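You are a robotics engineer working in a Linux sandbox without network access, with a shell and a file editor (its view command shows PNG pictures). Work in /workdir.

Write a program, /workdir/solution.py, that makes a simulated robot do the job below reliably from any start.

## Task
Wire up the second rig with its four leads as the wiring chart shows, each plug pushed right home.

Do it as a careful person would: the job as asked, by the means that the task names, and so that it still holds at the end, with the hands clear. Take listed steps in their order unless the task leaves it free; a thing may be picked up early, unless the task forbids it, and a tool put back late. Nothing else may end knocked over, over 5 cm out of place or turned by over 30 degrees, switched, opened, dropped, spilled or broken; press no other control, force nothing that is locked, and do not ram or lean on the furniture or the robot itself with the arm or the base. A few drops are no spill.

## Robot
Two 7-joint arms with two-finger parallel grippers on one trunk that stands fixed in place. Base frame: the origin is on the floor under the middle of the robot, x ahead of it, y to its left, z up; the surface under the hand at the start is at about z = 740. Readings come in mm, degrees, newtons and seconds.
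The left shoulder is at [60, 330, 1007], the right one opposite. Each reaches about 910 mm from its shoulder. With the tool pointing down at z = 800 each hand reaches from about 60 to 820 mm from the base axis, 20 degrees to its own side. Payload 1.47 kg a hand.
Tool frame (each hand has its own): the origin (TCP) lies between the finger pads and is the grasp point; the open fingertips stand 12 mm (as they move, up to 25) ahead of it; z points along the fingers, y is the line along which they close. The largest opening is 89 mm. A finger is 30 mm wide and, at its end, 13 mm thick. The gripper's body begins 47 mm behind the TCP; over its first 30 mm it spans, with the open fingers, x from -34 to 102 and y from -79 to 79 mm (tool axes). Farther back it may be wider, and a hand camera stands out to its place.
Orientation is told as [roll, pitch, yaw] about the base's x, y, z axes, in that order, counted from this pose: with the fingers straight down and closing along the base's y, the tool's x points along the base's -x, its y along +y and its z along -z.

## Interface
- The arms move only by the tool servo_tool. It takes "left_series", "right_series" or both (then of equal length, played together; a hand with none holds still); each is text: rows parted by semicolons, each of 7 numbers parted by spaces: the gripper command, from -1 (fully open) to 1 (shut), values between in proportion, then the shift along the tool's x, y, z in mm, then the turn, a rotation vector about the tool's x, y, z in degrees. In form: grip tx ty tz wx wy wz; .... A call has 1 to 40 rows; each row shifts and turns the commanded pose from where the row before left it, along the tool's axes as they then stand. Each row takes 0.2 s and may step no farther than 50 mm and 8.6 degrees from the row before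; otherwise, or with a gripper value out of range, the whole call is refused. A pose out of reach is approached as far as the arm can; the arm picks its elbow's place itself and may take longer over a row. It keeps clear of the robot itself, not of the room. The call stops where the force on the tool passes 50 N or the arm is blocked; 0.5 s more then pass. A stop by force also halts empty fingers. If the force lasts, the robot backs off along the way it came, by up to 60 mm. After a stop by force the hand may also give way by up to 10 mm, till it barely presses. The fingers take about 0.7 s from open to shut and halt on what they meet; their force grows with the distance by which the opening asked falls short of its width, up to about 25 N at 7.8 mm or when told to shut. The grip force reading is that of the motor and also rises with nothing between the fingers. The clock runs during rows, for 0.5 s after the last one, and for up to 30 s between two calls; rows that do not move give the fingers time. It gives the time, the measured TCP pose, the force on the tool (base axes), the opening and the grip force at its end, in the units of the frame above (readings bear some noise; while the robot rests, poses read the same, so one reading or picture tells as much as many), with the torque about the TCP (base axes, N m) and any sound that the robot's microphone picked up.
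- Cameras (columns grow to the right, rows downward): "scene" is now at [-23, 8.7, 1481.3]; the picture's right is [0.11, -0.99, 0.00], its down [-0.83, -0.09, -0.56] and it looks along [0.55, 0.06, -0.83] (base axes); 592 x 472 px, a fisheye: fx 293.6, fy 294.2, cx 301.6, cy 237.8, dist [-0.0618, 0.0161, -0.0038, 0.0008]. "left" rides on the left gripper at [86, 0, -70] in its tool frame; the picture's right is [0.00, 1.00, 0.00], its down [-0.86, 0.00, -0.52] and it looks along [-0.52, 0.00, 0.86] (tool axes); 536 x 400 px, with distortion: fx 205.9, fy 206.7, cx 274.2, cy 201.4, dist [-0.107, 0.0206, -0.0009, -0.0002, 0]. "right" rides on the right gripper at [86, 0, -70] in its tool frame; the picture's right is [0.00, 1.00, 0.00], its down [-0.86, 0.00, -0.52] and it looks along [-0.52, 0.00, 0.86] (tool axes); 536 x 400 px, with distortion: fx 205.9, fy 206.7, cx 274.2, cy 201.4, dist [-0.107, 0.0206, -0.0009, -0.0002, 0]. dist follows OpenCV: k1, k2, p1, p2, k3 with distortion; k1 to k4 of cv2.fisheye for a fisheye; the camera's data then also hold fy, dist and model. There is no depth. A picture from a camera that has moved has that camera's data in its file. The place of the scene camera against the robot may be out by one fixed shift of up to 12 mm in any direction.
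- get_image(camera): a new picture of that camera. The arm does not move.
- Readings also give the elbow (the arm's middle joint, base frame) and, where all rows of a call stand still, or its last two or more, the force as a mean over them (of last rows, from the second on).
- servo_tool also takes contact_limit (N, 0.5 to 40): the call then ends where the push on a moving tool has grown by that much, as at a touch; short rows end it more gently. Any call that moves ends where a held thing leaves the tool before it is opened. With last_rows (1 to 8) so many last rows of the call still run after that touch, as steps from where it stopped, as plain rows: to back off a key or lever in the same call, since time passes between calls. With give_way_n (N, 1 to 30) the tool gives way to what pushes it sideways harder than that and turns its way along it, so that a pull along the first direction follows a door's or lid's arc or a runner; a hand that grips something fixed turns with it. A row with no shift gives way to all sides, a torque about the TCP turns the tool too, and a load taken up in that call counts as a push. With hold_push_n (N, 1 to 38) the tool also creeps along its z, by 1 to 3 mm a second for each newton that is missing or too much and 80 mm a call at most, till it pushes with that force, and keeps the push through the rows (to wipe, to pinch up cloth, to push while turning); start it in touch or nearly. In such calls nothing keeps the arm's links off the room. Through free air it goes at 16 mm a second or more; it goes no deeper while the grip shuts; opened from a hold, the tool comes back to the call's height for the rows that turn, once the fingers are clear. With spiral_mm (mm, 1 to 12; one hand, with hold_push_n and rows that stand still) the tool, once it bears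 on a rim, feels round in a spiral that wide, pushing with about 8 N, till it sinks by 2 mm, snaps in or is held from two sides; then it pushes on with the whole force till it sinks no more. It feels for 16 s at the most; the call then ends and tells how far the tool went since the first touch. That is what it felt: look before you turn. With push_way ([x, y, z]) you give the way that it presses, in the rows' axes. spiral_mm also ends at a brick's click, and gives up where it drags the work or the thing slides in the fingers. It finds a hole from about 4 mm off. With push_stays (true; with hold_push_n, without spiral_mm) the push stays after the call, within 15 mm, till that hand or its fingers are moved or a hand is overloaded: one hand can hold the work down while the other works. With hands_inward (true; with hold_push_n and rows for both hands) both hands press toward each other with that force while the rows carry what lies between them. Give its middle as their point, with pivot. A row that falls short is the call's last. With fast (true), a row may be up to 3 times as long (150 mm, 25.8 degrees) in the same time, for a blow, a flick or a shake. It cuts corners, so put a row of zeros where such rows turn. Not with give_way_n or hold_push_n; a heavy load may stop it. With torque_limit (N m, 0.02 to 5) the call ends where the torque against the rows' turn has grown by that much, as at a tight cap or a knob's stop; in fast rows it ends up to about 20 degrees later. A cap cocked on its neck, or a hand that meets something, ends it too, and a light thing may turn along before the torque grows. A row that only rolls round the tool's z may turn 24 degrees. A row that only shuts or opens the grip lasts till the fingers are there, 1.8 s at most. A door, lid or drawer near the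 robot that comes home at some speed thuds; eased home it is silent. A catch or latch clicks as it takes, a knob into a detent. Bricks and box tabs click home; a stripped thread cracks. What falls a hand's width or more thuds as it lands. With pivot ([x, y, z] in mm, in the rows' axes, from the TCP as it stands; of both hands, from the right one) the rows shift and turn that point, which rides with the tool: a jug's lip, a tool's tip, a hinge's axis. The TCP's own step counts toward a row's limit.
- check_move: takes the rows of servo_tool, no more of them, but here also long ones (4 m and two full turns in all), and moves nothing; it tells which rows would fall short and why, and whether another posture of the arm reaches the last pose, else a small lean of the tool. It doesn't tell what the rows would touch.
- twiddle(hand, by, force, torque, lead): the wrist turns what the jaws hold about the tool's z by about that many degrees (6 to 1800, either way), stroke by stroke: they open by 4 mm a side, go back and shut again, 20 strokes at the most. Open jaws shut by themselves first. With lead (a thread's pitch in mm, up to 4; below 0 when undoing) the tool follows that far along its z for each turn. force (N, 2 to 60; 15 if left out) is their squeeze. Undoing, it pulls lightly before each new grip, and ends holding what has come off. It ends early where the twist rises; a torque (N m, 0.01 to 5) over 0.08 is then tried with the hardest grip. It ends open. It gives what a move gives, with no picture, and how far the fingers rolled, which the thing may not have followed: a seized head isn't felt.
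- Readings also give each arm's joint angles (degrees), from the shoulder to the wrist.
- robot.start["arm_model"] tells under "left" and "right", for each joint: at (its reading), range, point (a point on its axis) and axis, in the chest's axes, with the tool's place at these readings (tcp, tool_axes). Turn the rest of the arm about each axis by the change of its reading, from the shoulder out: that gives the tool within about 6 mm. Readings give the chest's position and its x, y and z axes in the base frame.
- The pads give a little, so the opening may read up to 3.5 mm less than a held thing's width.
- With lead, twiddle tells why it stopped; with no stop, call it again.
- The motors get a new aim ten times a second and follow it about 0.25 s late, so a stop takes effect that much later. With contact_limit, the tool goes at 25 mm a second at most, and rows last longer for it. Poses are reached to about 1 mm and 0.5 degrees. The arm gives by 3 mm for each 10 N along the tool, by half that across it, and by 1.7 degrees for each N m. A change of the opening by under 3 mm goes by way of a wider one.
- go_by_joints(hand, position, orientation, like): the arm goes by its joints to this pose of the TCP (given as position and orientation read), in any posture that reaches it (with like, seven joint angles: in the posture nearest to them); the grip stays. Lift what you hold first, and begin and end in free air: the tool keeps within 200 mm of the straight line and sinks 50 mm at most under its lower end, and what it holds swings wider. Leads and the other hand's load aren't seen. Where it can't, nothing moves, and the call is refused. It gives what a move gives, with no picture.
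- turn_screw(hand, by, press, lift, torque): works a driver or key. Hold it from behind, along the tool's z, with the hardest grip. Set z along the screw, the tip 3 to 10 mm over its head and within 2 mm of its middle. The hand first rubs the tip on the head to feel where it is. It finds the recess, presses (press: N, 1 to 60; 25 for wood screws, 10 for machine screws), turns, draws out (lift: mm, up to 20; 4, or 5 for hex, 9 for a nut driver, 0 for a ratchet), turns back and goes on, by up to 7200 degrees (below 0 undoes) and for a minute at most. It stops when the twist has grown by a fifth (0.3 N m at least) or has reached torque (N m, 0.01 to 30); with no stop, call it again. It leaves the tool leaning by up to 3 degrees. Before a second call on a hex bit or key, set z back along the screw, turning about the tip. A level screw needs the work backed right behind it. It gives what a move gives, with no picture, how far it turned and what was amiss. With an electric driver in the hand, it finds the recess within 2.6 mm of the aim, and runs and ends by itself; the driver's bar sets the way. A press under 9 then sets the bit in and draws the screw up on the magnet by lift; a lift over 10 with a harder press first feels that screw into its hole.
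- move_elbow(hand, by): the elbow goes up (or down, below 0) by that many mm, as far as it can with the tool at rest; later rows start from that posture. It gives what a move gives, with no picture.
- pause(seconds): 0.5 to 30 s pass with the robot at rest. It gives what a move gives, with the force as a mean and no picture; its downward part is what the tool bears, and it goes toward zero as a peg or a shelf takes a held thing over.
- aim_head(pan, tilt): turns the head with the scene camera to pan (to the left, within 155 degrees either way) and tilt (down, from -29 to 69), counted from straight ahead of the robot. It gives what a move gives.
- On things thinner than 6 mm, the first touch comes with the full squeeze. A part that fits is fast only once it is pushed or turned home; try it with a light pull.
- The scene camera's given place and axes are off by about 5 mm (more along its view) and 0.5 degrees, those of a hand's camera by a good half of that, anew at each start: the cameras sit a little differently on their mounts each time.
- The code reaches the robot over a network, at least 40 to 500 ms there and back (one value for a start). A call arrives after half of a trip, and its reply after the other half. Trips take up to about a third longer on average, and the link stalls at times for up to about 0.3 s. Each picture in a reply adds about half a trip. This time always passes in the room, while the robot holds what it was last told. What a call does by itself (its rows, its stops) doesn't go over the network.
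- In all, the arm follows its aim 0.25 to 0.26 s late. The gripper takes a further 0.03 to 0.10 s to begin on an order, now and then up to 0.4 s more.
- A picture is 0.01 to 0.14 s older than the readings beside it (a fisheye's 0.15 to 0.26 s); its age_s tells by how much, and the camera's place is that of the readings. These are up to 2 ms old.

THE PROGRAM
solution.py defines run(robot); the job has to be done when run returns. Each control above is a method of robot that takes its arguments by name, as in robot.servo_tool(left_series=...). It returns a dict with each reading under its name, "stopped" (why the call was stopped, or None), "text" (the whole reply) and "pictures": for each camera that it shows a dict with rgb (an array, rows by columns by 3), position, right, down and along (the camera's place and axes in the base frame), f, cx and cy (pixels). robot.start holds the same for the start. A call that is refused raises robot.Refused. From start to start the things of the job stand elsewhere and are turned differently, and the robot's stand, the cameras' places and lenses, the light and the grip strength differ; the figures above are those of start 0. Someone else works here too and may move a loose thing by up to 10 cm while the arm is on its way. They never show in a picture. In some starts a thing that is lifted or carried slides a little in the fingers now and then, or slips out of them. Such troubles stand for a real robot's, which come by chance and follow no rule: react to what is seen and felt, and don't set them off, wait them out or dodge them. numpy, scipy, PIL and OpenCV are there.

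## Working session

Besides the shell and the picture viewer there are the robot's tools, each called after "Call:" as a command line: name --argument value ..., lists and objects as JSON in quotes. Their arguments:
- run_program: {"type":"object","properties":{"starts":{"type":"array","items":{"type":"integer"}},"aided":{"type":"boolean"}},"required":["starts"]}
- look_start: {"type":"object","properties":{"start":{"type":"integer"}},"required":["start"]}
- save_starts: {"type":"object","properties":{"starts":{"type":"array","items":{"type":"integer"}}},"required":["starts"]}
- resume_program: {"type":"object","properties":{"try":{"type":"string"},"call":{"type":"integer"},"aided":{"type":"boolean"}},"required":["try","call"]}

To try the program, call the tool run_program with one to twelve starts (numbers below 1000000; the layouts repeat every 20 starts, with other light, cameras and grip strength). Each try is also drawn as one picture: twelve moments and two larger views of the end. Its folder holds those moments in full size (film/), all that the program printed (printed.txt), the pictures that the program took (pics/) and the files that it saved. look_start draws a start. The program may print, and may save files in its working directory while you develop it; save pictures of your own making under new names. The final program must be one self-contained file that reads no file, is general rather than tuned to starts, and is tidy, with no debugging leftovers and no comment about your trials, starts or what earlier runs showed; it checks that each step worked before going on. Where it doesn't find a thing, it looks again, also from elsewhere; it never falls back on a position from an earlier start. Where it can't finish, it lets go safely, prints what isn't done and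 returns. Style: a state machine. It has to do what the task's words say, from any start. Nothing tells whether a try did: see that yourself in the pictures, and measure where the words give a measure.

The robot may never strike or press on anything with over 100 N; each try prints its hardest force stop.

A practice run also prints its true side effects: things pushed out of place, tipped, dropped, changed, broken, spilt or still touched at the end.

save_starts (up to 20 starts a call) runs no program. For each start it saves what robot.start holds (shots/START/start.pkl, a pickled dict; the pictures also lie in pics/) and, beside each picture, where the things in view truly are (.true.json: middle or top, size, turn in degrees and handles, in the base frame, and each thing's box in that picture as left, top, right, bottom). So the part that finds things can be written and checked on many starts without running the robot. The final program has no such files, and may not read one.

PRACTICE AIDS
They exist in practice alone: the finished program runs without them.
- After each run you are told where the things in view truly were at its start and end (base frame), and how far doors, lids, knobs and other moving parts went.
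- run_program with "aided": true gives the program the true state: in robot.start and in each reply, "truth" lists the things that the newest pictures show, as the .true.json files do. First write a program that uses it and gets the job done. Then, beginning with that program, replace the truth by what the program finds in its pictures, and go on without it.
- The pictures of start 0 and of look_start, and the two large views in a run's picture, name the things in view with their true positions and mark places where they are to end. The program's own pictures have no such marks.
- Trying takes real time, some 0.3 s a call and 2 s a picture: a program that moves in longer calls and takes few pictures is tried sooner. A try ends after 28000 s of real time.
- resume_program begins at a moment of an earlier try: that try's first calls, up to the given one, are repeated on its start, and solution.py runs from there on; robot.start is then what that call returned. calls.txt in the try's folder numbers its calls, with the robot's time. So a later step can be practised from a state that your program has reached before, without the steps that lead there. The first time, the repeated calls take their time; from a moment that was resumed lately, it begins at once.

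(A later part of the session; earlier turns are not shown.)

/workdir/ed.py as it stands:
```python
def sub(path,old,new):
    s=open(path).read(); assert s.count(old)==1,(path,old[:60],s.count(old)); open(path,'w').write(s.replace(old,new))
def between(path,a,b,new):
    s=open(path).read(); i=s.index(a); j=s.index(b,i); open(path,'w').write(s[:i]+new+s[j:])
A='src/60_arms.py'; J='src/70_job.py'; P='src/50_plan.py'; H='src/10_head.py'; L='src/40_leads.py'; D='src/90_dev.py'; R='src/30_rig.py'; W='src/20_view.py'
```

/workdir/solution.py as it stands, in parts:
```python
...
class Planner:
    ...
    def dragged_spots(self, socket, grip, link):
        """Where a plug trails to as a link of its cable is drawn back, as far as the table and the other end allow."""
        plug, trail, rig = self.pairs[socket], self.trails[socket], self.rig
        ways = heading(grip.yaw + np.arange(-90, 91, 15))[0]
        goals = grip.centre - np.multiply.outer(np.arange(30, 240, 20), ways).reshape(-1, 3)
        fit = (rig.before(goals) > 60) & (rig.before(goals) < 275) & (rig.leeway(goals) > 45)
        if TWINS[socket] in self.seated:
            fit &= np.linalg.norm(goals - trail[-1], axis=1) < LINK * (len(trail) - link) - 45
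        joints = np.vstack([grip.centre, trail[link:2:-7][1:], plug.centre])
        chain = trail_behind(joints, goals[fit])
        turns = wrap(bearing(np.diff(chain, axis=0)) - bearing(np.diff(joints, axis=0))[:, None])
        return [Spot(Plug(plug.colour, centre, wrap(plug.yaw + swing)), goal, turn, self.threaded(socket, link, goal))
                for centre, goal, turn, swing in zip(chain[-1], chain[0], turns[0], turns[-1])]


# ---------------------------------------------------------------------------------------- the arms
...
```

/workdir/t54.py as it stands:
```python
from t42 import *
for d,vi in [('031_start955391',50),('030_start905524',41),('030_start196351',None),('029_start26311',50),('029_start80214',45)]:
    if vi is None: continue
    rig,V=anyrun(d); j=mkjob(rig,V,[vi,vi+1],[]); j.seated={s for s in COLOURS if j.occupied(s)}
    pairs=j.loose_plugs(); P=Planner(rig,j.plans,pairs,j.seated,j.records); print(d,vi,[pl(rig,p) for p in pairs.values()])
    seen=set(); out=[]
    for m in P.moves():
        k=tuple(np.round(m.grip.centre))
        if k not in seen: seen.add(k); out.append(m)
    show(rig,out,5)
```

Call:
run_program --starts '[700001,700003,700004,700005,700007,700008,700009,700011,700013,700014,700016,700017]' --aided true

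```text
start 700001: the program ran to its end; ended at 921 s after 410 calls; force stops 0; side effects: none; picture: runs/032_start700001/film.png
truly, at the start (base frame, mm): red lead middle [317.0, 158.0, 743.0]; red plug middle [427.0, 175.0, 746.0], turned -96.0 degrees; red plug middle [421.0, 116.0, 746.0], turned -96.0 degrees; blue lead middle [423.0, 269.0, 742.0]; blue plug middle [530.0, 302.0, 745.0], turned -88.0 degrees; blue plug middle [532.0, 242.0, 745.0], turned -88.0 degrees; yellow lead middle [364.0, -61.0, 743.0]; yellow plug middle [477.0, -78.0, 746.0], turned -114.0 degrees; yellow plug middle [453.0, -133.0, 746.0], turned -114.0 degrees; white lead middle [420.0, 84.0, 743.0]; white plug middle [523.0, 46.0, 745.0], turned -125.0 degrees; white plug middle [489.0, -3.0, 745.0], turned -125.0 degrees; bearing carton middle [525.0, 530.0, 748.0], turned -86.0 degrees; camera carton middle [445.0, 530.0, 748.0], turned -90.0 degrees; servo carton middle [365.0, 530.0, 750.0], turned -93.0 degrees; wiring chart middle [758.0, 163.0, 864.0], turned -86.0 degrees
truly, at the end (base frame, mm): red lead middle [455.0, 317.0, 752.0]; red plug middle [559.0, 340.0, 766.0], turned -90.0 degrees; red plug middle [559.0, 261.0, 766.0], turned -90.0 degrees; blue lead middle [452.0, 169.0, 752.0]; blue plug middle [558.0, 205.0, 765.0], turned -90.0 degrees; blue plug middle [558.0, 131.0, 766.0], turned -90.0 degrees; yellow lead middle [457.0, -41.0, 751.0]; yellow plug middle [561.0, 35.0, 766.0], turned -90.0 degrees; yellow plug middle [561.0, -97.0, 766.0], turned -89.0 degrees; white lead middle [461.0, -97.0, 755.0]; white plug middle [559.0, -13.0, 766.0], turned -90.0 degrees; white plug middle [558.0, -188.0, 766.0], turned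 -90.0 degrees; servo carton middle [365.0, 530.0, 750.0], turned -93.0 degrees; camera carton middle [445.0, 530.0, 748.0], turned -90.0 degrees; thick disc middle [402.0, -432.0, 746.0], turned -30.0 degrees; bearing carton middle [525.0, 530.0, 748.0], turned -86.0 degrees
truly, parts that move: brown mailer right inner wall turns from 90 (shut) to 0 (open) degrees: -0 at the start, -0 to -0 on the way, -0 at the end
Setback: the white lead was held back.
All four leads are plugged in.

start 700003: the program ran to its end; ended at 740 s after 357 calls; force stops 0; side effects: none; picture: runs/032_start700003/film.png
truly, at the start (base frame, mm): red lead middle [397.0, 66.0, 743.0]; red plug middle [502.0, 103.0, 746.0], turned -86.0 degrees; red plug middle [507.0, 44.0, 746.0], turned -86.0 degrees; blue lead middle [369.0, 200.0, 742.0]; blue plug middle [475.0, 235.0, 745.0], turned -88.0 degrees; blue plug middle [478.0, 175.0, 745.0], turned -88.0 degrees; yellow lead middle [407.0, -221.0, 743.0]; yellow plug middle [501.0, -157.0, 746.0], turned -71.0 degrees; yellow plug middle [521.0, -214.0, 746.0], turned -71.0 degrees; white lead middle [371.0, -128.0, 742.0]; white plug middle [446.0, -45.0, 745.0], turned -58.0 degrees; white plug middle [478.0, -96.0, 745.0], turned -58.0 degrees; camera carton middle [445.0, 430.0, 748.0], turned -90.0 degrees; servo carton middle [365.0, 430.0, 750.0], turned -93.0 degrees; wiring chart middle [748.0, 106.0, 864.0], turned -90.0 degrees; bearing carton middle [525.0, 430.0, 748.0], turned -86.0 degrees
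truly, at the end (base frame, mm): red lead middle [464.0, 227.0, 751.0]; red plug middle [559.0, 240.0, 766.0], turned -90.0 degrees; red plug middle [559.0, 161.0, 766.0], turned -90.0 degrees; blue lead middle [452.0, 72.0, 756.0]; blue plug middle [558.0, 105.0, 767.0], turned -90.0 degrees; blue plug middle [558.0, 31.0, 766.0], turned -91.0 degrees; yellow lead middle [458.0, -148.0, 753.0]; yellow plug middle [561.0, -65.0, 766.0], turned -90.0 degrees; yellow plug middle [561.0, -197.0, 766.0], turned -90.0 degrees; white lead middle [461.0, -186.0, 754.0]; white plug middle [559.0, -112.0, 766.0], turned -90.0 degrees; white plug middle [559.0, -288.0, 766.0], turned -90.0 degrees; servo carton middle [365.0, 430.0, 750.0], turned -93.0 degrees; camera carton middle [445.0, 430.0, 748.0], turned -90.0 degrees; thick disc middle [402.0, -532.0, 746.0], turned -30.0 degrees; bearing carton middle [525.0, 430.0, 748.0], turned -86.0 degrees
truly, parts that move: brown mailer right inner wall turns from 90 (shut) to 0 (open) degrees: -0 at the start, -0 to -0 on the way, -0 at the end
Setback: the red lead was held back.
All four leads are plugged in.

start 700004: the program ran to its end; ended at 675 s after 354 calls; force stops 0; side effects: none; picture: runs/032_start700004/film.png
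truly, at the start (base frame, mm): red lead middle [398.0, 91.0, 743.0]; red plug middle [476.0, 171.0, 746.0], turned -60.0 degrees; red plug middle [506.0, 119.0, 746.0], turned -60.0 degrees; blue lead middle [407.0, 390.0, 742.0]; blue plug middle [517.0, 370.0, 745.0], turned -116.0 degrees; blue plug middle [490.0, 316.0, 745.0], turned -116.0 degrees; yellow lead middle [412.0, -205.0, 743.0]; yellow plug middle [486.0, -118.0, 746.0], turned -55.0 degrees; yellow plug middle [520.0, -167.0, 746.0], turned -55.0 degrees; white lead middle [348.0, -54.0, 742.0]; white plug middle [447.0, -4.0, 745.0], turned -79.0 degrees; white plug middle [459.0, -63.0, 745.0], turned -79.0 degrees; servo carton middle [365.0, 530.0, 750.0], turned -93.0 degrees; camera carton middle [445.0, 530.0, 748.0], turned -90.0 degrees; bearing carton middle [525.0, 530.0, 748.0], turned -86.0 degrees
truly, at the end (base frame, mm): red lead middle [487.0, 249.0, 755.0]; red plug middle [559.0, 340.0, 766.0], turned -90.0 degrees; red plug middle [559.0, 261.0, 766.0], turned -90.0 degrees; blue lead middle [471.0, 136.0, 755.0]; blue plug middle [558.0, 205.0, 766.0], turned -90.0 degrees; blue plug middle [558.0, 131.0, 766.0], turned -90.0 degrees; yellow lead middle [459.0, -51.0, 753.0]; yellow plug middle [561.0, 35.0, 766.0], turned -90.0 degrees; yellow plug middle [561.0, -97.0, 766.0], turned -90.0 degrees; white lead middle [461.0, -84.0, 755.0]; white plug middle [558.0, -13.0, 766.0], turned -90.0 degrees; white plug middle [558.0, -187.0, 766.0], turned -91.0 degrees; servo carton middle [365.0, 530.0, 750.0], turned -93.0 degrees; camera carton middle [445.0, 530.0, 748.0], turned -90.0 degrees; thick disc middle [402.0, -432.0, 746.0], turned -30.0 degrees; bearing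 carton middle [525.0, 530.0, 748.0], turned -86.0 degrees
truly, parts that move: brown mailer right inner wall turns from 90 (shut) to 0 (open) degrees: -0 at the start, -0 to -0 on the way, -0 at the end
All four leads are plugged in.

start 700005: the program ran to its end; ended at 680 s after 330 calls; force stops 0; side effects: none; picture: runs/032_start700005/film.png
truly, at the start (base frame, mm): red lead middle [357.0, -47.0, 742.0]; red plug middle [469.0, -33.0, 746.0], turned -99.0 degrees; red plug middle [460.0, -92.0, 746.0], turned -99.0 degrees; blue lead middle [424.0, 142.0, 742.0]; blue plug middle [530.0, 179.0, 745.0], turned -86.0 degrees; blue plug middle [534.0, 119.0, 745.0], turned -86.0 degrees; yellow lead middle [457.0, -276.0, 743.0]; yellow plug middle [533.0, -192.0, 746.0], turned -57.0 degrees; yellow plug middle [566.0, -242.0, 746.0], turned -57.0 degrees; white lead middle [453.0, -58.0, 744.0]; white plug middle [564.0, -70.0, 745.0], turned -115.0 degrees; white plug middle [539.0, -124.0, 745.0], turned -115.0 degrees; servo carton middle [415.0, 430.0, 750.0], turned -93.0 degrees; camera carton middle [495.0, 430.0, 748.0], turned -90.0 degrees; bearing carton middle [575.0, 430.0, 748.0], turned -86.0 degrees; thick disc middle [452.0, -532.0, 746.0], turned -30.0 degrees
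truly, at the end (base frame, mm): red lead middle [523.0, 236.0, 761.0]; red plug middle [609.0, 240.0, 766.0], turned 89.0 degrees; red plug middle [609.0, 161.0, 766.0], turned -90.0 degrees; blue lead middle [502.0, 71.0, 753.0]; blue plug middle [608.0, 105.0, 766.0], turned -90.0 degrees; blue plug middle [608.0, 31.0, 766.0], turned -90.0 degrees; yellow lead middle [508.0, -148.0, 753.0]; yellow plug middle [611.0, -65.0, 766.0], turned -90.0 degrees; yellow plug middle [611.0, -197.0, 766.0], turned -90.0 degrees; white lead middle [512.0, -185.0, 754.0]; white plug middle [609.0, -112.0, 766.0], turned -90.0 degrees; white plug middle [609.0, -288.0, 766.0], turned -90.0 degrees; servo carton middle [415.0, 430.0, 750.0], turned -93.0 degrees; camera carton middle [495.0, 430.0, 748.0], turned -90.0 degrees; thick disc middle [452.0, -532.0, 746.0], turned -30.0 degrees; bearing carton middle [575.0, 430.0, 748.0], turned -86.0 degrees
truly, parts that move: brown mailer right inner wall turns from 90 (shut) to 0 (open) degrees: -0 at the start, -0 to -0 on the way, -0 at the end; brown mailer right wall top turns from 90 (shut) to 0 (open) degrees: -0 at the start, -0 to -0 on the way, -0 at the end
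All four leads are plugged in.

start 700007: the program ran to its end; ended at 823 s after 388 calls; force stops 0; side effects: none; picture: runs/032_start700007/film.png
truly, at the start (base frame, mm): red lead middle [340.0, 6.0, 743.0]; red plug middle [445.0, 46.0, 746.0], turned -84.0 degrees; red plug middle [451.0, -14.0, 746.0], turned -84.0 degrees; blue lead middle [312.0, 119.0, 742.0]; blue plug middle [397.0, 191.0, 745.0], turned -65.0 degrees; blue plug middle [422.0, 137.0, 745.0], turned -65.0 degrees; yellow lead middle [373.0, -205.0, 743.0]; yellow plug middle [486.0, -198.0, 746.0], turned -101.0 degrees; yellow plug middle [475.0, -257.0, 746.0], turned -101.0 degrees; white lead middle [408.0, -94.0, 742.0]; white plug middle [517.0, -69.0, 745.0], turned -92.0 degrees; white plug middle [515.0, -129.0, 745.0], turned -92.0 degrees; wiring chart middle [746.0, 125.0, 864.0], turned -90.0 degrees; camera carton middle [445.0, 430.0, 748.0], turned -90.0 degrees; servo carton middle [365.0, 430.0, 750.0], turned -93.0 degrees; bearing carton middle [525.0, 430.0, 748.0], turned -86.0 degrees
truly, at the end (base frame, mm): red lead middle [453.0, 202.0, 752.0]; red plug middle [559.0, 240.0, 766.0], turned -90.0 degrees; red plug middle [559.0, 161.0, 766.0], turned -90.0 degrees; blue lead middle [467.0, 108.0, 754.0]; blue plug middle [558.0, 105.0, 766.0], turned -90.0 degrees; blue plug middle [558.0, 31.0, 766.0], turned -90.0 degrees; yellow lead middle [459.0, -151.0, 753.0]; yellow plug middle [561.0, -65.0, 766.0], turned -90.0 degrees; yellow plug middle [561.0, -197.0, 766.0], turned -90.0 degrees; white lead middle [461.0, -186.0, 754.0]; white plug middle [559.0, -113.0, 766.0], turned -90.0 degrees; white plug middle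 [559.0, -288.0, 766.0], turned -90.0 degrees; servo carton middle [365.0, 430.0, 750.0], turned -93.0 degrees; camera carton middle [445.0, 430.0, 748.0], turned -90.0 degrees; thick disc middle [402.0, -532.0, 746.0], turned -30.0 degrees; bearing carton middle [525.0, 430.0, 748.0], turned -86.0 degrees
truly, parts that move: brown mailer right inner wall turns from 90 (shut) to 0 (open) degrees: -0 at the start, -0 to -0 on the way, -0 at the end; brown mailer right wall top turns from 90 (shut) to 0 (open) degrees: -0 at the start, -0 to -0 on the way, -0 at the end
All four leads are plugged in.

start 700008: the program ran to its end; ended at 811 s after 360 calls; force stops 0; side effects: none; picture: runs/032_start700008/film.png
truly, at the start (base frame, mm): red lead middle [443.0, 108.0, 743.0]; red plug middle [552.0, 81.0, 746.0], turned -119.0 degrees; red plug middle [522.0, 29.0, 746.0], turned -119.0 degrees; blue lead middle [358.0, 166.0, 743.0]; blue plug middle [468.0, 160.0, 745.0], turned -108.0 degrees; blue plug middle [452.0, 102.0, 745.0], turned -111.0 degrees; yellow lead middle [444.0, -281.0, 743.0]; yellow plug middle [556.0, -261.0, 746.0], turned -95.0 degrees; yellow plug middle [551.0, -321.0, 746.0], turned -95.0 degrees; white lead middle [382.0, -108.0, 742.0]; white plug middle [487.0, -71.0, 745.0], turned -86.0 degrees; white plug middle [492.0, -131.0, 745.0], turned -86.0 degrees; servo carton middle [415.0, 430.0, 750.0], turned -93.0 degrees; camera carton middle [495.0, 430.0, 748.0], turned -90.0 degrees; bearing carton middle [575.0, 430.0, 748.0], turned -86.0 degrees; thick disc middle [452.0, -532.0, 746.0], turned -30.0 degrees
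truly, at the end (base frame, mm): red lead middle [533.0, 159.0, 752.0]; red plug middle [609.0, 240.0, 766.0], turned -90.0 degrees; red plug middle [609.0, 161.0, 766.0], turned -90.0 degrees; blue lead middle [525.0, 114.0, 753.0]; blue plug middle [608.0, 105.0, 766.0], turned -90.0 degrees; blue plug middle [608.0, 31.0, 766.0], turned -90.0 degrees; yellow lead middle [528.0, -127.0, 762.0]; yellow plug middle [611.0, -65.0, 766.0], turned -90.0 degrees; yellow plug middle [611.0, -197.0, 766.0], turned -90.0 degrees; white lead middle [512.0, -188.0, 752.0]; white plug middle [609.0, -113.0, 766.0], turned -90.0 degrees; white plug middle [609.0, -288.0, 766.0], turned -90.0 degrees; servo carton middle [415.0, 430.0, 750.0], turned -93.0 degrees; camera carton middle [495.0, 430.0, 748.0], turned -90.0 degrees; thick disc middle [452.0, -532.0, 746.0], turned -30.0 degrees; bearing carton middle [575.0, 430.0, 748.0], turned -86.0 degrees
truly, parts that move: brown mailer right inner wall turns from 90 (shut) to 0 (open) degrees: -0 at the start, -0 to -0 on the way, -0 at the end
All four leads are plugged in.

start 700009: the program ran to its end; ended at 591 s after 292 calls; force stops 0; side effects: none; picture: runs/032_start700009/film.png
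truly, at the start (base frame, mm): red lead middle [343.0, 65.0, 743.0]; red plug middle [439.0, 124.0, 746.0], turned -74.0 degrees; red plug middle [455.0, 66.0, 746.0], turned -74.0 degrees; blue lead middle [286.0, 207.0, 742.0]; blue plug middle [384.0, 260.0, 745.0], turned -77.0 degrees; blue plug middle [398.0, 202.0, 745.0], turned -77.0 degrees; yellow lead middle [353.0, -128.0, 743.0]; yellow plug middle [466.0, -113.0, 746.0], turned -93.0 degrees; yellow plug middle [458.0, -172.0, 746.0], turned -100.0 degrees; white lead middle [367.0, -71.0, 743.0]; white plug middle [458.0, -7.0, 745.0], turned -72.0 degrees; white plug middle [480.0, -62.0, 745.0], turned -74.0 degrees; wiring chart middle [747.0, 203.0, 864.0], turned -91.0 degrees; bearing carton middle [525.0, 530.0, 748.0], turned -86.0 degrees; camera carton middle [445.0, 530.0, 748.0], turned -90.0 degrees; servo carton middle [365.0, 530.0, 750.0], turned -93.0 degrees
truly, at the end (base frame, mm): red lead middle [452.0, 303.0, 752.0]; red plug middle [559.0, 340.0, 766.0], turned -90.0 degrees; red plug middle [559.0, 261.0, 766.0], turned -90.0 degrees; blue lead middle [452.0, 171.0, 753.0]; blue plug middle [559.0, 205.0, 766.0], turned -90.0 degrees; blue plug middle [558.0, 131.0, 766.0], turned -90.0 degrees; yellow lead middle [485.0, -75.0, 760.0]; yellow plug middle [561.0, 35.0, 766.0], turned -90.0 degrees; yellow plug middle [561.0, -97.0, 766.0], turned -90.0 degrees; white lead middle [477.0, -82.0, 756.0]; white plug middle [558.0, -13.0, 766.0], turned -90.0 degrees; white plug middle [558.0, -188.0, 766.0], turned -90.0 degrees; servo carton middle [365.0, 530.0, 750.0], turned -93.0 degrees; camera carton middle [445.0, 530.0, 748.0], turned -90.0 degrees; thick disc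 middle [402.0, -432.0, 746.0], turned -30.0 degrees; bearing carton middle [525.0, 530.0, 748.0], turned -86.0 degrees
truly, parts that move: brown mailer right inner wall turns from 90 (shut) to 0 (open) degrees: -0 at the start, -0 to -0 on the way, -0 at the end; brown mailer right outer wall turns from 90 (shut) to 0 (open) degrees: -0 at the start, -0 to -0 on the way, -0 at the end
All four leads are plugged in.

start 700011: the program ran to its end; ended at 1121 s after 505 calls; force stops 0; side effects: none; picture: runs/032_start700011/film.png
truly, at the start (base frame, mm): red lead middle [344.0, 113.0, 743.0]; red plug middle [450.0, 86.0, 746.0], turned -117.0 degrees; red plug middle [426.0, 34.0, 746.0], turned -120.0 degrees; blue lead middle [396.0, 160.0, 743.0]; blue plug middle [502.0, 196.0, 745.0], turned -87.0 degrees; blue plug middle [506.0, 136.0, 745.0], turned -89.0 degrees; yellow lead middle [353.0, -212.0, 743.0]; yellow plug middle [462.0, -241.0, 746.0], turned -120.0 degrees; yellow plug middle [433.0, -293.0, 746.0], turned -118.0 degrees; white lead middle [343.0, -157.0, 743.0]; white plug middle [435.0, -95.0, 745.0], turned -70.0 degrees; white plug middle [455.0, -151.0, 745.0], turned -72.0 degrees; camera carton middle [445.0, 430.0, 748.0], turned -90.0 degrees; servo carton middle [365.0, 430.0, 750.0], turned -93.0 degrees; bearing carton middle [525.0, 430.0, 748.0], turned -86.0 degrees; wiring chart middle [763.0, 57.0, 864.0], turned -87.0 degrees
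truly, at the end (base frame, mm): red lead middle [503.0, 239.0, 753.0]; red plug middle [559.0, 240.0, 766.0], turned -90.0 degrees; red plug middle [559.0, 161.0, 766.0], turned -90.0 degrees; blue lead middle [504.0, 133.0, 761.0]; blue plug middle [558.0, 105.0, 766.0], turned -90.0 degrees; blue plug middle [558.0, 31.0, 766.0], turned -90.0 degrees; yellow lead middle [460.0, -113.0, 752.0]; yellow plug middle [561.0, -65.0, 766.0], turned -90.0 degrees; yellow plug middle [561.0, -197.0, 766.0], turned -90.0 degrees; white lead middle [468.0, -173.0, 752.0]; white plug middle [558.0, -113.0, 766.0], turned -90.0 degrees; white plug middle [558.0, -288.0, 767.0], turned -90.0 degrees; servo carton middle [365.0, 430.0, 750.0], turned -93.0 degrees; camera carton middle [445.0, 430.0, 748.0], turned -90.0 degrees; thick disc middle [402.0, -532.0, 746.0], turned -30.0 degrees; bearing carton middle [525.0, 430.0, 748.0], turned -86.0 degrees
truly, parts that move: brown mailer right inner wall turns from 90 (shut) to 0 (open) degrees: -0 at the start, -0 to -0 on the way, -0 at the end; brown mailer right wall top turns from 90 (shut) to 0 (open) degrees: -0 at the start, -0 to -0 on the way, -0 at the end
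Setback: the blue lead was held back.
Setback: the yellow lead slipped out of the fingers.
All four leads are plugged in.

start 700013: the program ran to its end; ended at 879 s after 361 calls; force stops 0; side effects: none; picture: runs/032_start700013/film.png
truly, at the start (base frame, mm): red lead middle [339.0, 44.0, 743.0]; red plug middle [434.0, 83.0, 746.0], turned -85.0 degrees; red plug middle [457.0, 31.0, 746.0], turned -88.0 degrees; blue lead middle [362.0, 132.0, 742.0]; blue plug middle [449.0, 205.0, 745.0], turned -65.0 degrees; blue plug middle [472.0, 149.0, 745.0], turned -67.0 degrees; yellow lead middle [302.0, -118.0, 743.0]; yellow plug middle [410.0, -154.0, 746.0], turned -124.0 degrees; yellow plug middle [377.0, -204.0, 746.0], turned -124.0 degrees; white lead middle [406.0, -127.0, 745.0]; white plug middle [508.0, -83.0, 745.0], turned -84.0 degrees; white plug middle [514.0, -143.0, 745.0], turned -84.0 degrees; wiring chart middle [764.0, 123.0, 864.0], turned -91.0 degrees; camera carton middle [445.0, 430.0, 748.0], turned -90.0 degrees; bearing carton middle [525.0, 430.0, 748.0], turned -86.0 degrees; thick disc middle [402.0, -532.0, 746.0], turned -30.0 degrees
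truly, at the end (base frame, mm): red lead middle [452.0, 204.0, 753.0]; red plug middle [559.0, 240.0, 766.0], turned -90.0 degrees; red plug middle [559.0, 161.0, 766.0], turned -90.0 degrees; blue lead middle [452.0, 65.0, 753.0]; blue plug middle [558.0, 105.0, 766.0], turned -90.0 degrees; blue plug middle [558.0, 31.0, 766.0], turned -90.0 degrees; yellow lead middle [456.0, -136.0, 752.0]; yellow plug middle [561.0, -65.0, 766.0], turned -90.0 degrees; yellow plug middle [561.0, -197.0, 766.0], turned -90.0 degrees; white lead middle [459.0, -200.0, 754.0]; white plug middle [559.0, -113.0, 766.0], turned -90.0 degrees; white plug middle [559.0, -288.0, 766.0], turned -90.0 degrees; servo carton middle [365.0, 430.0, 750.0], turned -93.0 degrees; camera carton middle [445.0, 430.0, 748.0], turned -90.0 degrees; thick disc middle [402.0, -532.0, 746.0], turned -30.0 degrees; bearing carton middle [525.0, 430.0, 748.0], turned -86.0 degrees
truly, parts that move: brown mailer right inner wall turns from 90 (shut) to 0 (open) degrees: -0 at the start, -0 to -0 on the way, -0 at the end; brown mailer right outer wall turns from 90 (shut) to 0 (open) degrees: -0 at the start, -0 to -0 on the way, -0 at the end
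All four leads are plugged in.

start 700014: the program ran to its end; ended at 1239 s after 555 calls; force stops 0; side effects: none; picture: runs/032_start700014/film.png
truly, at the start (base frame, mm): red lead middle [375.0, 35.0, 744.0]; red plug middle [460.0, 114.0, 746.0], turned -63.0 degrees; red plug middle [482.0, 56.0, 746.0], turned -61.0 degrees; blue lead middle [291.0, 191.0, 738.0]; blue plug middle [402.0, 208.0, 745.0], turned -97.0 degrees; blue plug middle [395.0, 149.0, 745.0], turned -97.0 degrees; yellow lead middle [366.0, -67.0, 747.0]; yellow plug middle [469.0, -108.0, 746.0], turned -129.0 degrees; yellow plug middle [439.0, -158.0, 746.0], turned -126.0 degrees; white lead middle [388.0, -64.0, 742.0]; white plug middle [474.0, 9.0, 745.0], turned -67.0 degrees; white plug middle [499.0, -46.0, 745.0], turned -65.0 degrees; servo carton middle [415.0, 480.0, 750.0], turned -93.0 degrees; thick disc middle [452.0, -482.0, 746.0], turned -30.0 degrees; camera carton middle [495.0, 480.0, 748.0], turned -90.0 degrees; thick disc middle [542.0, -482.0, 746.0], turned -70.0 degrees
truly, at the end (base frame, mm): red lead middle [553.0, 224.0, 765.0]; red plug middle [609.0, 290.0, 766.0], turned 91.0 degrees; red plug middle [608.0, 211.0, 767.0], turned -90.0 degrees; blue lead middle [553.0, 145.0, 763.0]; blue plug middle [608.0, 154.0, 765.0], turned -88.0 degrees; blue plug middle [608.0, 81.0, 766.0], turned -91.0 degrees; yellow lead middle [549.0, -32.0, 754.0]; yellow plug middle [611.0, -147.0, 766.0], turned -90.0 degrees; yellow plug middle [611.0, -15.0, 766.0], turned -91.0 degrees; white lead middle [516.0, -156.0, 754.0]; white plug middle [609.0, -63.0, 766.0], turned -90.0 degrees; white plug middle [609.0, -238.0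, 766.0], turned -90.0 degrees; servo carton middle [415.0, 480.0, 750.0], turned -93.0 degrees; camera carton middle [495.0, 480.0, 748.0], turned -90.0 degrees; thick disc middle [452.0, -482.0, 746.0], turned -30.0 degrees; bearing carton middle [575.0, 480.0, 748.0], turned -86.0 degrees
truly, parts that move: brown mailer right inner wall turns from 90 (shut) to 0 (open) degrees: -0 at the start, -0 to -0 on the way, -0 at the end; brown mailer right outer wall turns from 90 (shut) to 0 (open) degrees: -0 at the start, -0 to -0 on the way, -0 at the end
Setback: the fingers came down on something.
Setback: the fingers came down on something.
All four leads are plugged in.

start 700016: the program ran to its end; ended at 685 s after 333 calls; force stops 0; side effects: none; picture: runs/032_start700016/film.png
truly, at the start (base frame, mm): red lead middle [429.0, 61.0, 743.0]; red plug middle [532.0, 21.0, 746.0], turned -123.0 degrees; red plug middle [498.0, -27.0, 746.0], turned -128.0 degrees; blue lead middle [453.0, 160.0, 743.0]; blue plug middle [540.0, 231.0, 745.0], turned -64.0 degrees; blue plug middle [563.0, 176.0, 745.0], turned -67.0 degrees; yellow lead middle [447.0, -250.0, 743.0]; yellow plug middle [559.0, -225.0, 746.0], turned -93.0 degrees; yellow plug middle [556.0, -285.0, 746.0], turned -93.0 degrees; white lead middle [408.0, -146.0, 742.0]; white plug middle [500.0, -83.0, 745.0], turned -71.0 degrees; white plug middle [520.0, -139.0, 745.0], turned -71.0 degrees; servo carton middle [415.0, 430.0, 750.0], turned -93.0 degrees; camera carton middle [495.0, 430.0, 748.0], turned -90.0 degrees; bearing carton middle [575.0, 430.0, 748.0], turned -86.0 degrees; wiring chart middle [796.0, 125.0, 864.0], turned -90.0 degrees
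truly, at the end (base frame, mm): red lead middle [502.0, 205.0, 753.0]; red plug middle [609.0, 240.0, 766.0], turned -90.0 degrees; red plug middle [609.0, 161.0, 766.0], turned -90.0 degrees; blue lead middle [502.0, 65.0, 753.0]; blue plug middle [608.0, 105.0, 766.0], turned -90.0 degrees; blue plug middle [608.0, 31.0, 766.0], turned -90.0 degrees; yellow lead middle [509.0, -120.0, 752.0]; yellow plug middle [611.0, -65.0, 766.0], turned -90.0 degrees; yellow plug middle [611.0, -197.0, 766.0], turned -90.0 degrees; white lead middle [516.0, -183.0, 752.0]; white plug middle [608.0, -113.0, 766.0], turned -90.0 degrees; white plug middle [609.0, -288.0, 766.0], turned -90.0 degrees; servo carton middle [415.0, 430.0, 750.0], turned -93.0 degrees; camera carton middle [495.0, 430.0, 748.0], turned -90.0 degrees; thick disc middle [452.0, -532.0, 746.0], turned -30.0 degrees; bearing carton middle [575.0, 430.0, 748.0], turned -86.0 degrees
truly, parts that move: brown mailer right inner wall turns from 90 (shut) to 0 (open) degrees: -0 at the start, -0 to -0 on the way, -0 at the end
All four leads are plugged in.

start 700017: the program ran to its end; ended at 727 s after 332 calls; force stops 0; side effects: none; picture: runs/032_start700017/film.png
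truly, at the start (base frame, mm): red lead middle [334.0, 3.0, 743.0]; red plug middle [444.0, 25.0, 746.0], turned -95.0 degrees; red plug middle [439.0, -35.0, 746.0], turned -95.0 degrees; blue lead middle [321.0, 117.0, 742.0]; blue plug middle [420.0, 170.0, 745.0], turned -78.0 degrees; blue plug middle [433.0, 112.0, 745.0], turned -78.0 degrees; yellow lead middle [405.0, -291.0, 743.0]; yellow plug middle [491.0, -216.0, 746.0], turned -64.0 degrees; yellow plug middle [517.0, -270.0, 746.0], turned -64.0 degrees; white lead middle [353.0, -91.0, 742.0]; white plug middle [463.0, -108.0, 745.0], turned -114.0 degrees; white plug middle [439.0, -163.0, 745.0], turned -114.0 degrees; camera carton middle [445.0, 430.0, 748.0], turned -90.0 degrees; servo carton middle [365.0, 430.0, 750.0], turned -93.0 degrees; bearing carton middle [525.0, 430.0, 748.0], turned -86.0 degrees; wiring chart middle [758.0, 99.0, 864.0], turned -92.0 degrees
truly, at the end (base frame, mm): red lead middle [453.0, 211.0, 752.0]; red plug middle [559.0, 240.0, 766.0], turned -90.0 degrees; red plug middle [559.0, 161.0, 766.0], turned -90.0 degrees; blue lead middle [452.0, 70.0, 753.0]; blue plug middle [558.0, 105.0, 766.0], turned -90.0 degrees; blue plug middle [558.0, 31.0, 766.0], turned -90.0 degrees; yellow lead middle [457.0, -127.0, 751.0]; yellow plug middle [561.0, -65.0, 766.0], turned -90.0 degrees; yellow plug middle [561.0, -197.0, 766.0], turned -90.0 degrees; white lead middle [461.0, -191.0, 752.0]; white plug middle [559.0, -113.0, 766.0], turned -90.0 degrees; white plug middle [559.0, -288.0, 766.0], turned -90.0 degrees; servo carton middle [365.0, 430.0, 750.0], turned -93.0 degrees; camera carton middle [445.0, 430.0, 748.0], turned -90.0 degrees; thick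 disc middle [402.0, -532.0, 746.0], turned -30.0 degrees; bearing carton middle [525.0, 430.0, 748.0], turned -86.0 degrees
truly, parts that move: brown mailer right inner wall turns from 90 (shut) to 0 (open) degrees: -0 at the start, -0 to -0 on the way, -0 at the end
All four leads are plugged in.
```

```bash
cd /workdir; python3 lv.py 032_start700011 s | grep -v "a move was stopped: stopped in row.*touch"; python3 lv.py 032_start700014 s| grep -v "move was"; python3 lv.py 032_start700014 g seat | tail -26; python3 rp.py 032_start700014 v/a.png 0:20
```

```text
== runs/032_start700011
177 shift left supply OUT red[467 89]-75°s0.90 grip[467 89] w12 c0.00 tool105 cost21.54 red[347 90]-0°s1.00[347 90]
237 SETBACK the blue lead was held back
255 shift left computer ARM blue[498 110]-59°s0.89 grip[476 148] w3.5 c0.66 tool-64 cost23.99 blue[474 120]-6°s1.00[431 125]
303 shift right computer KEYS yellow[505 -291]-37°s0.77 grip[425 -204] w3.5 c3.36 tool-53 cost24.99 yellow[464 -183]-90°s1.00[483 -66]
324 shift right computer KEYS yellow[506 -292]-41°s0.83 grip[427 -200] w3.5 c2.72 tool-49 cost28.18 yellow[477 -190]-93°s1.00[510 -75]
348 shift right computer KEYS yellow[504 -293]-47°s0.91 grip[423 -181] w3.5 c2.33 tool-46 cost29.88 yellow[472 -185]-88°s1.00[501 -53]
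369 shift right computer KEYS yellow[475 -196]-104°s0.87 grip[492 -123] w3.5 c0.90 tool-102 cost29.55 yellow[411 -128]-29°s1.00[345 -93]
378 SETBACK the yellow lead slipped out of the fingers
395 shift right computer KEYS yellow[439 -192]-72°s0.86 grip[392 -89] w3.5 c2.62 tool-181 cost33.70 yellow[416 -198]25°s1.00[339 -272]
453 REGRIP
464 REGRIP
475 REGRIP
505 END rounds 1 clock 1120.7 calls 505 seated 8
== runs/032_start700014
179 shift right keypad OUT yellow[455 -189]-107°s0.91 grip[453 -196] w12 c0.12 tool-107 cost20.93 yellow[395 -159]-0°s1.00[402 -159]
210 shift right computer CAM white[479 31]76°s0.74 grip[455 -76] w3.5 c1.04 tool-106 cost22.75 white[490 -76]111°s1.00[546 -170]
287 shift left supply OUT red[440 107]108°s0.83 grip[558 37] w3.5 c1.70 tool45 cost25.40 red[508 116]-136°s1.00[557 267]
296 #296 t678 l [557.1 267.2 782.0] [-0.1 -0.3 116.1] F[0.0 0.1 -0.8] w2.5 q[-36 31 45 120 -33 42 -34] {'contact_limit': 5} heard: pop
317 REGRIP
356 shift left computer ARM blue[600 252]-1°s0.63 grip[495 253] w3.5 c2.22 tool-22 cost26.14 blue[464 152]62°s1.00[416 59]
407 shift left computer ARM blue[531 213]-81°s0.94 grip[545 240] w3.5 c2.99 tool89 cost29.64 blue[531 213]-81°s1.00[545 190]
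412 SETBACK the fingers came down on something
427 shift left computer ARM blue[530 213]-80°s0.92 grip[547 229] w3.5 c2.97 tool99 cost33.36 blue[530 213]-80°s1.00[541 179]
432 SETBACK the fingers came down on something
444 shift left computer ARM blue[530 212]-80°s0.93 grip[547 244] w3.5 c1.99 tool84 cost35.46 blue[530 212]-80°s1.00[542 194]
465 shift left computer ARM blue[534 203]-76°s0.77 grip[538 190] w17 c1.32 tool104 cost34.86 blue[519 113]-0°s1.00[533 113]
525 REGRIP
555 END rounds 1 clock 1239.0 calls 555 seated 8
seat camera OUT gap0.5 yaw0.0 pitch-0.4 fault0.1 [609 -238 766] yaw0 pitch0
seat supply OUT None
seat driver POWER gap0.6 yaw-3.0 pitch0.7 fault0.8 [608 212 766] yaw-3 pitch0
seat driver DATA gap-0.1 yaw-0.1 pitch-0.0 fault0.0 [608 155 766] yaw0 pitch0
seat computer ARM None
seat computer KEYS gap0.1 yaw-0.8 pitch-0.8 fault0.3 [611 -15 766] yaw-1 pitch0
seat keypad OUT gap0.1 yaw-0.5 pitch0.1 fault0.1 [611 -147 766] yaw0 pitch0
seat computer CAM gap0.6 yaw0.7 pitch0.1 fault0.2 [609 -63 766] yaw0 pitch1
seat camera OUT gap0.4 yaw0.1 pitch-0.5 fault0.1 [609 -238 766] yaw0 pitch0
seat supply OUT gap0.6 yaw4.1 pitch-0.2 fault1.0 [608 289 766] yaw184 pitch0
seat driver POWER gap0.6 yaw-0.4 pitch3.0 fault0.8 [608 211 767] yaw0 pitch2
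seat driver DATA gap0.8 yaw1.9 pitch-1.7 fault0.7 [608 154 765] yaw2 pitch-2
seat computer ARM gap-0.2 yaw-0.0 pitch0.8 fault0.2 [608 81 766] yaw0 pitch1
seat computer KEYS gap0.3 yaw-0.9 pitch-0.8 fault0.3 [611 -15 766] yaw-1 pitch0
seat keypad OUT gap0.0 yaw-0.2 pitch-0.0 fault0.1 [611 -147 766] yaw0 pitch0
seat computer CAM gap0.6 yaw0.8 pitch-0.2 fault0.2 [609 -63 766] yaw0 pitch1
seat camera OUT gap0.4 yaw0.0 pitch-0.6 fault0.1 [609 -238 766] yaw0 pitch0
seat supply OUT gap0.4 yaw1.1 pitch0.1 fault0.3 [609 290 766] yaw181 pitch0
seat driver POWER gap0.7 yaw-0.2 pitch2.5 fault0.6 [608 211 767] yaw0 pitch2
seat driver DATA gap1.2 yaw2.0 pitch-2.1 fault0.7 [608 154 765] yaw2 pitch-2
seat computer ARM gap-0.2 yaw-0.2 pitch0.7 fault0.2 [608 81 766] yaw-1 pitch1
seat computer KEYS gap0.4 yaw-0.8 pitch-0.2 fault0.2 [611 -15 766] yaw-1 pitch0
seat keypad OUT gap0.0 yaw-0.3 pitch-0.4 fault0.1 [611 -147 766] yaw0 pitch0
seat computer CAM gap0.6 yaw0.8 pitch-0.4 fault0.2 [609 -63 766] yaw0 pitch1
seat camera OUT gap0.5 yaw-0.1 pitch-0.1 fault0.0 [609 -238 766] yaw0 pitch0
END rounds 1 clock 1239.0 calls 555 seated 8
17 tops
```

View /workdir/v/a.png

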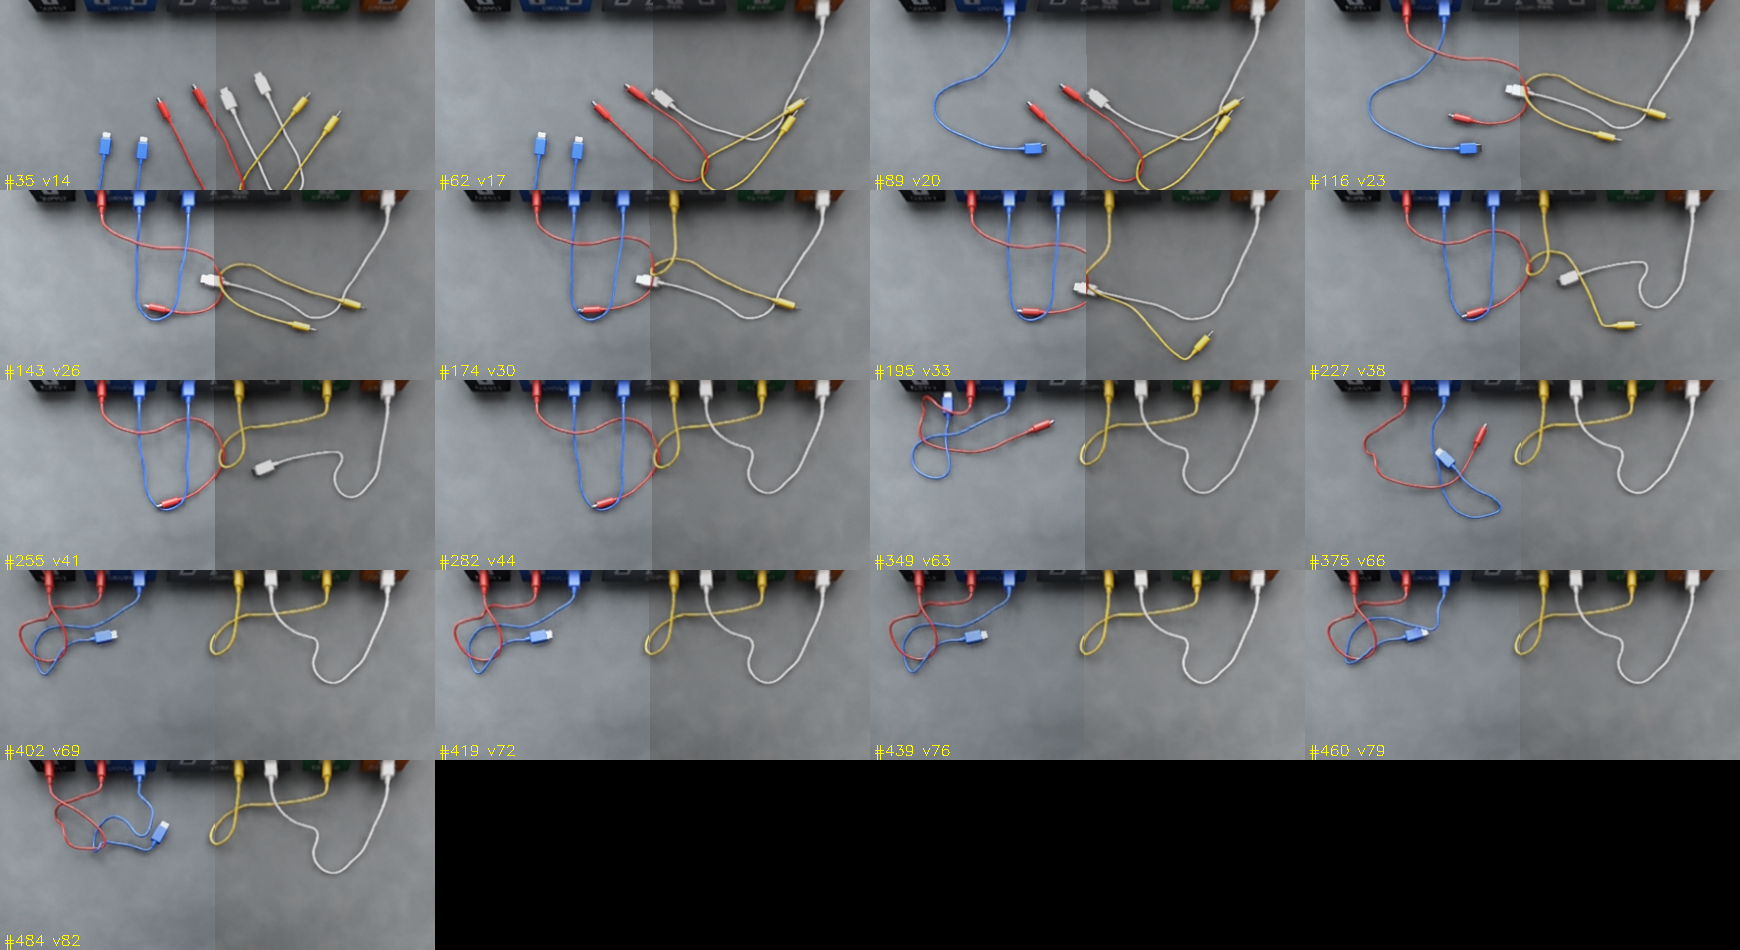

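```bash
cd /workdir; cat > e64.py <<'E'
from ed import *
sub(P,'''                for centre, goal, turn, swing in zip(chain[-1], chain[0], turns[0], turns[-1])]
''','''                for centre, goal, turn, swing in zip(chain[-1], chain[0], turns[0], turns[-1])
                if np.linalg.norm((centre - plug.centre)[:2]) > 15]
''')
E
python3 e64.py; python3 t54.py | cut -c1-110 | head -4; python3 final.py; cp solution.py final_v3.py; grep -n -i -E "debug|trial|start [0-9]|open\(|pickle|truth|TODO" solution.py; md5sum solution.py
```

```text
031_start955391 50 ['red(b81 a68)-5°s0.68']
    left supply OUT grip (b95 a69) w12 c2.20 tool-5 cost23.46 red(b111 a23)0°s1.00(b125 a23)t5
    left supply OUT grip (b154 a82) w3.5 c2.35 tool149 cost23.86 red(b194 a169)-49°s1.00(b237 a230)t-44
    left supply OUT grip (b102 a70) w12 c3.08 tool-5 cost24.33 red(b111 a23)0°s1.00(b132 a23)t5
1606 lines
303:        _, sockets, trial = unpack(x)
305:            view.reseat(trial[hand])
314:    fitted, sockets, trial = unpack(solution)
320:    seats.update(trial)
5357fbfdc7bd36019baae7e607430a6a  solution.py
```

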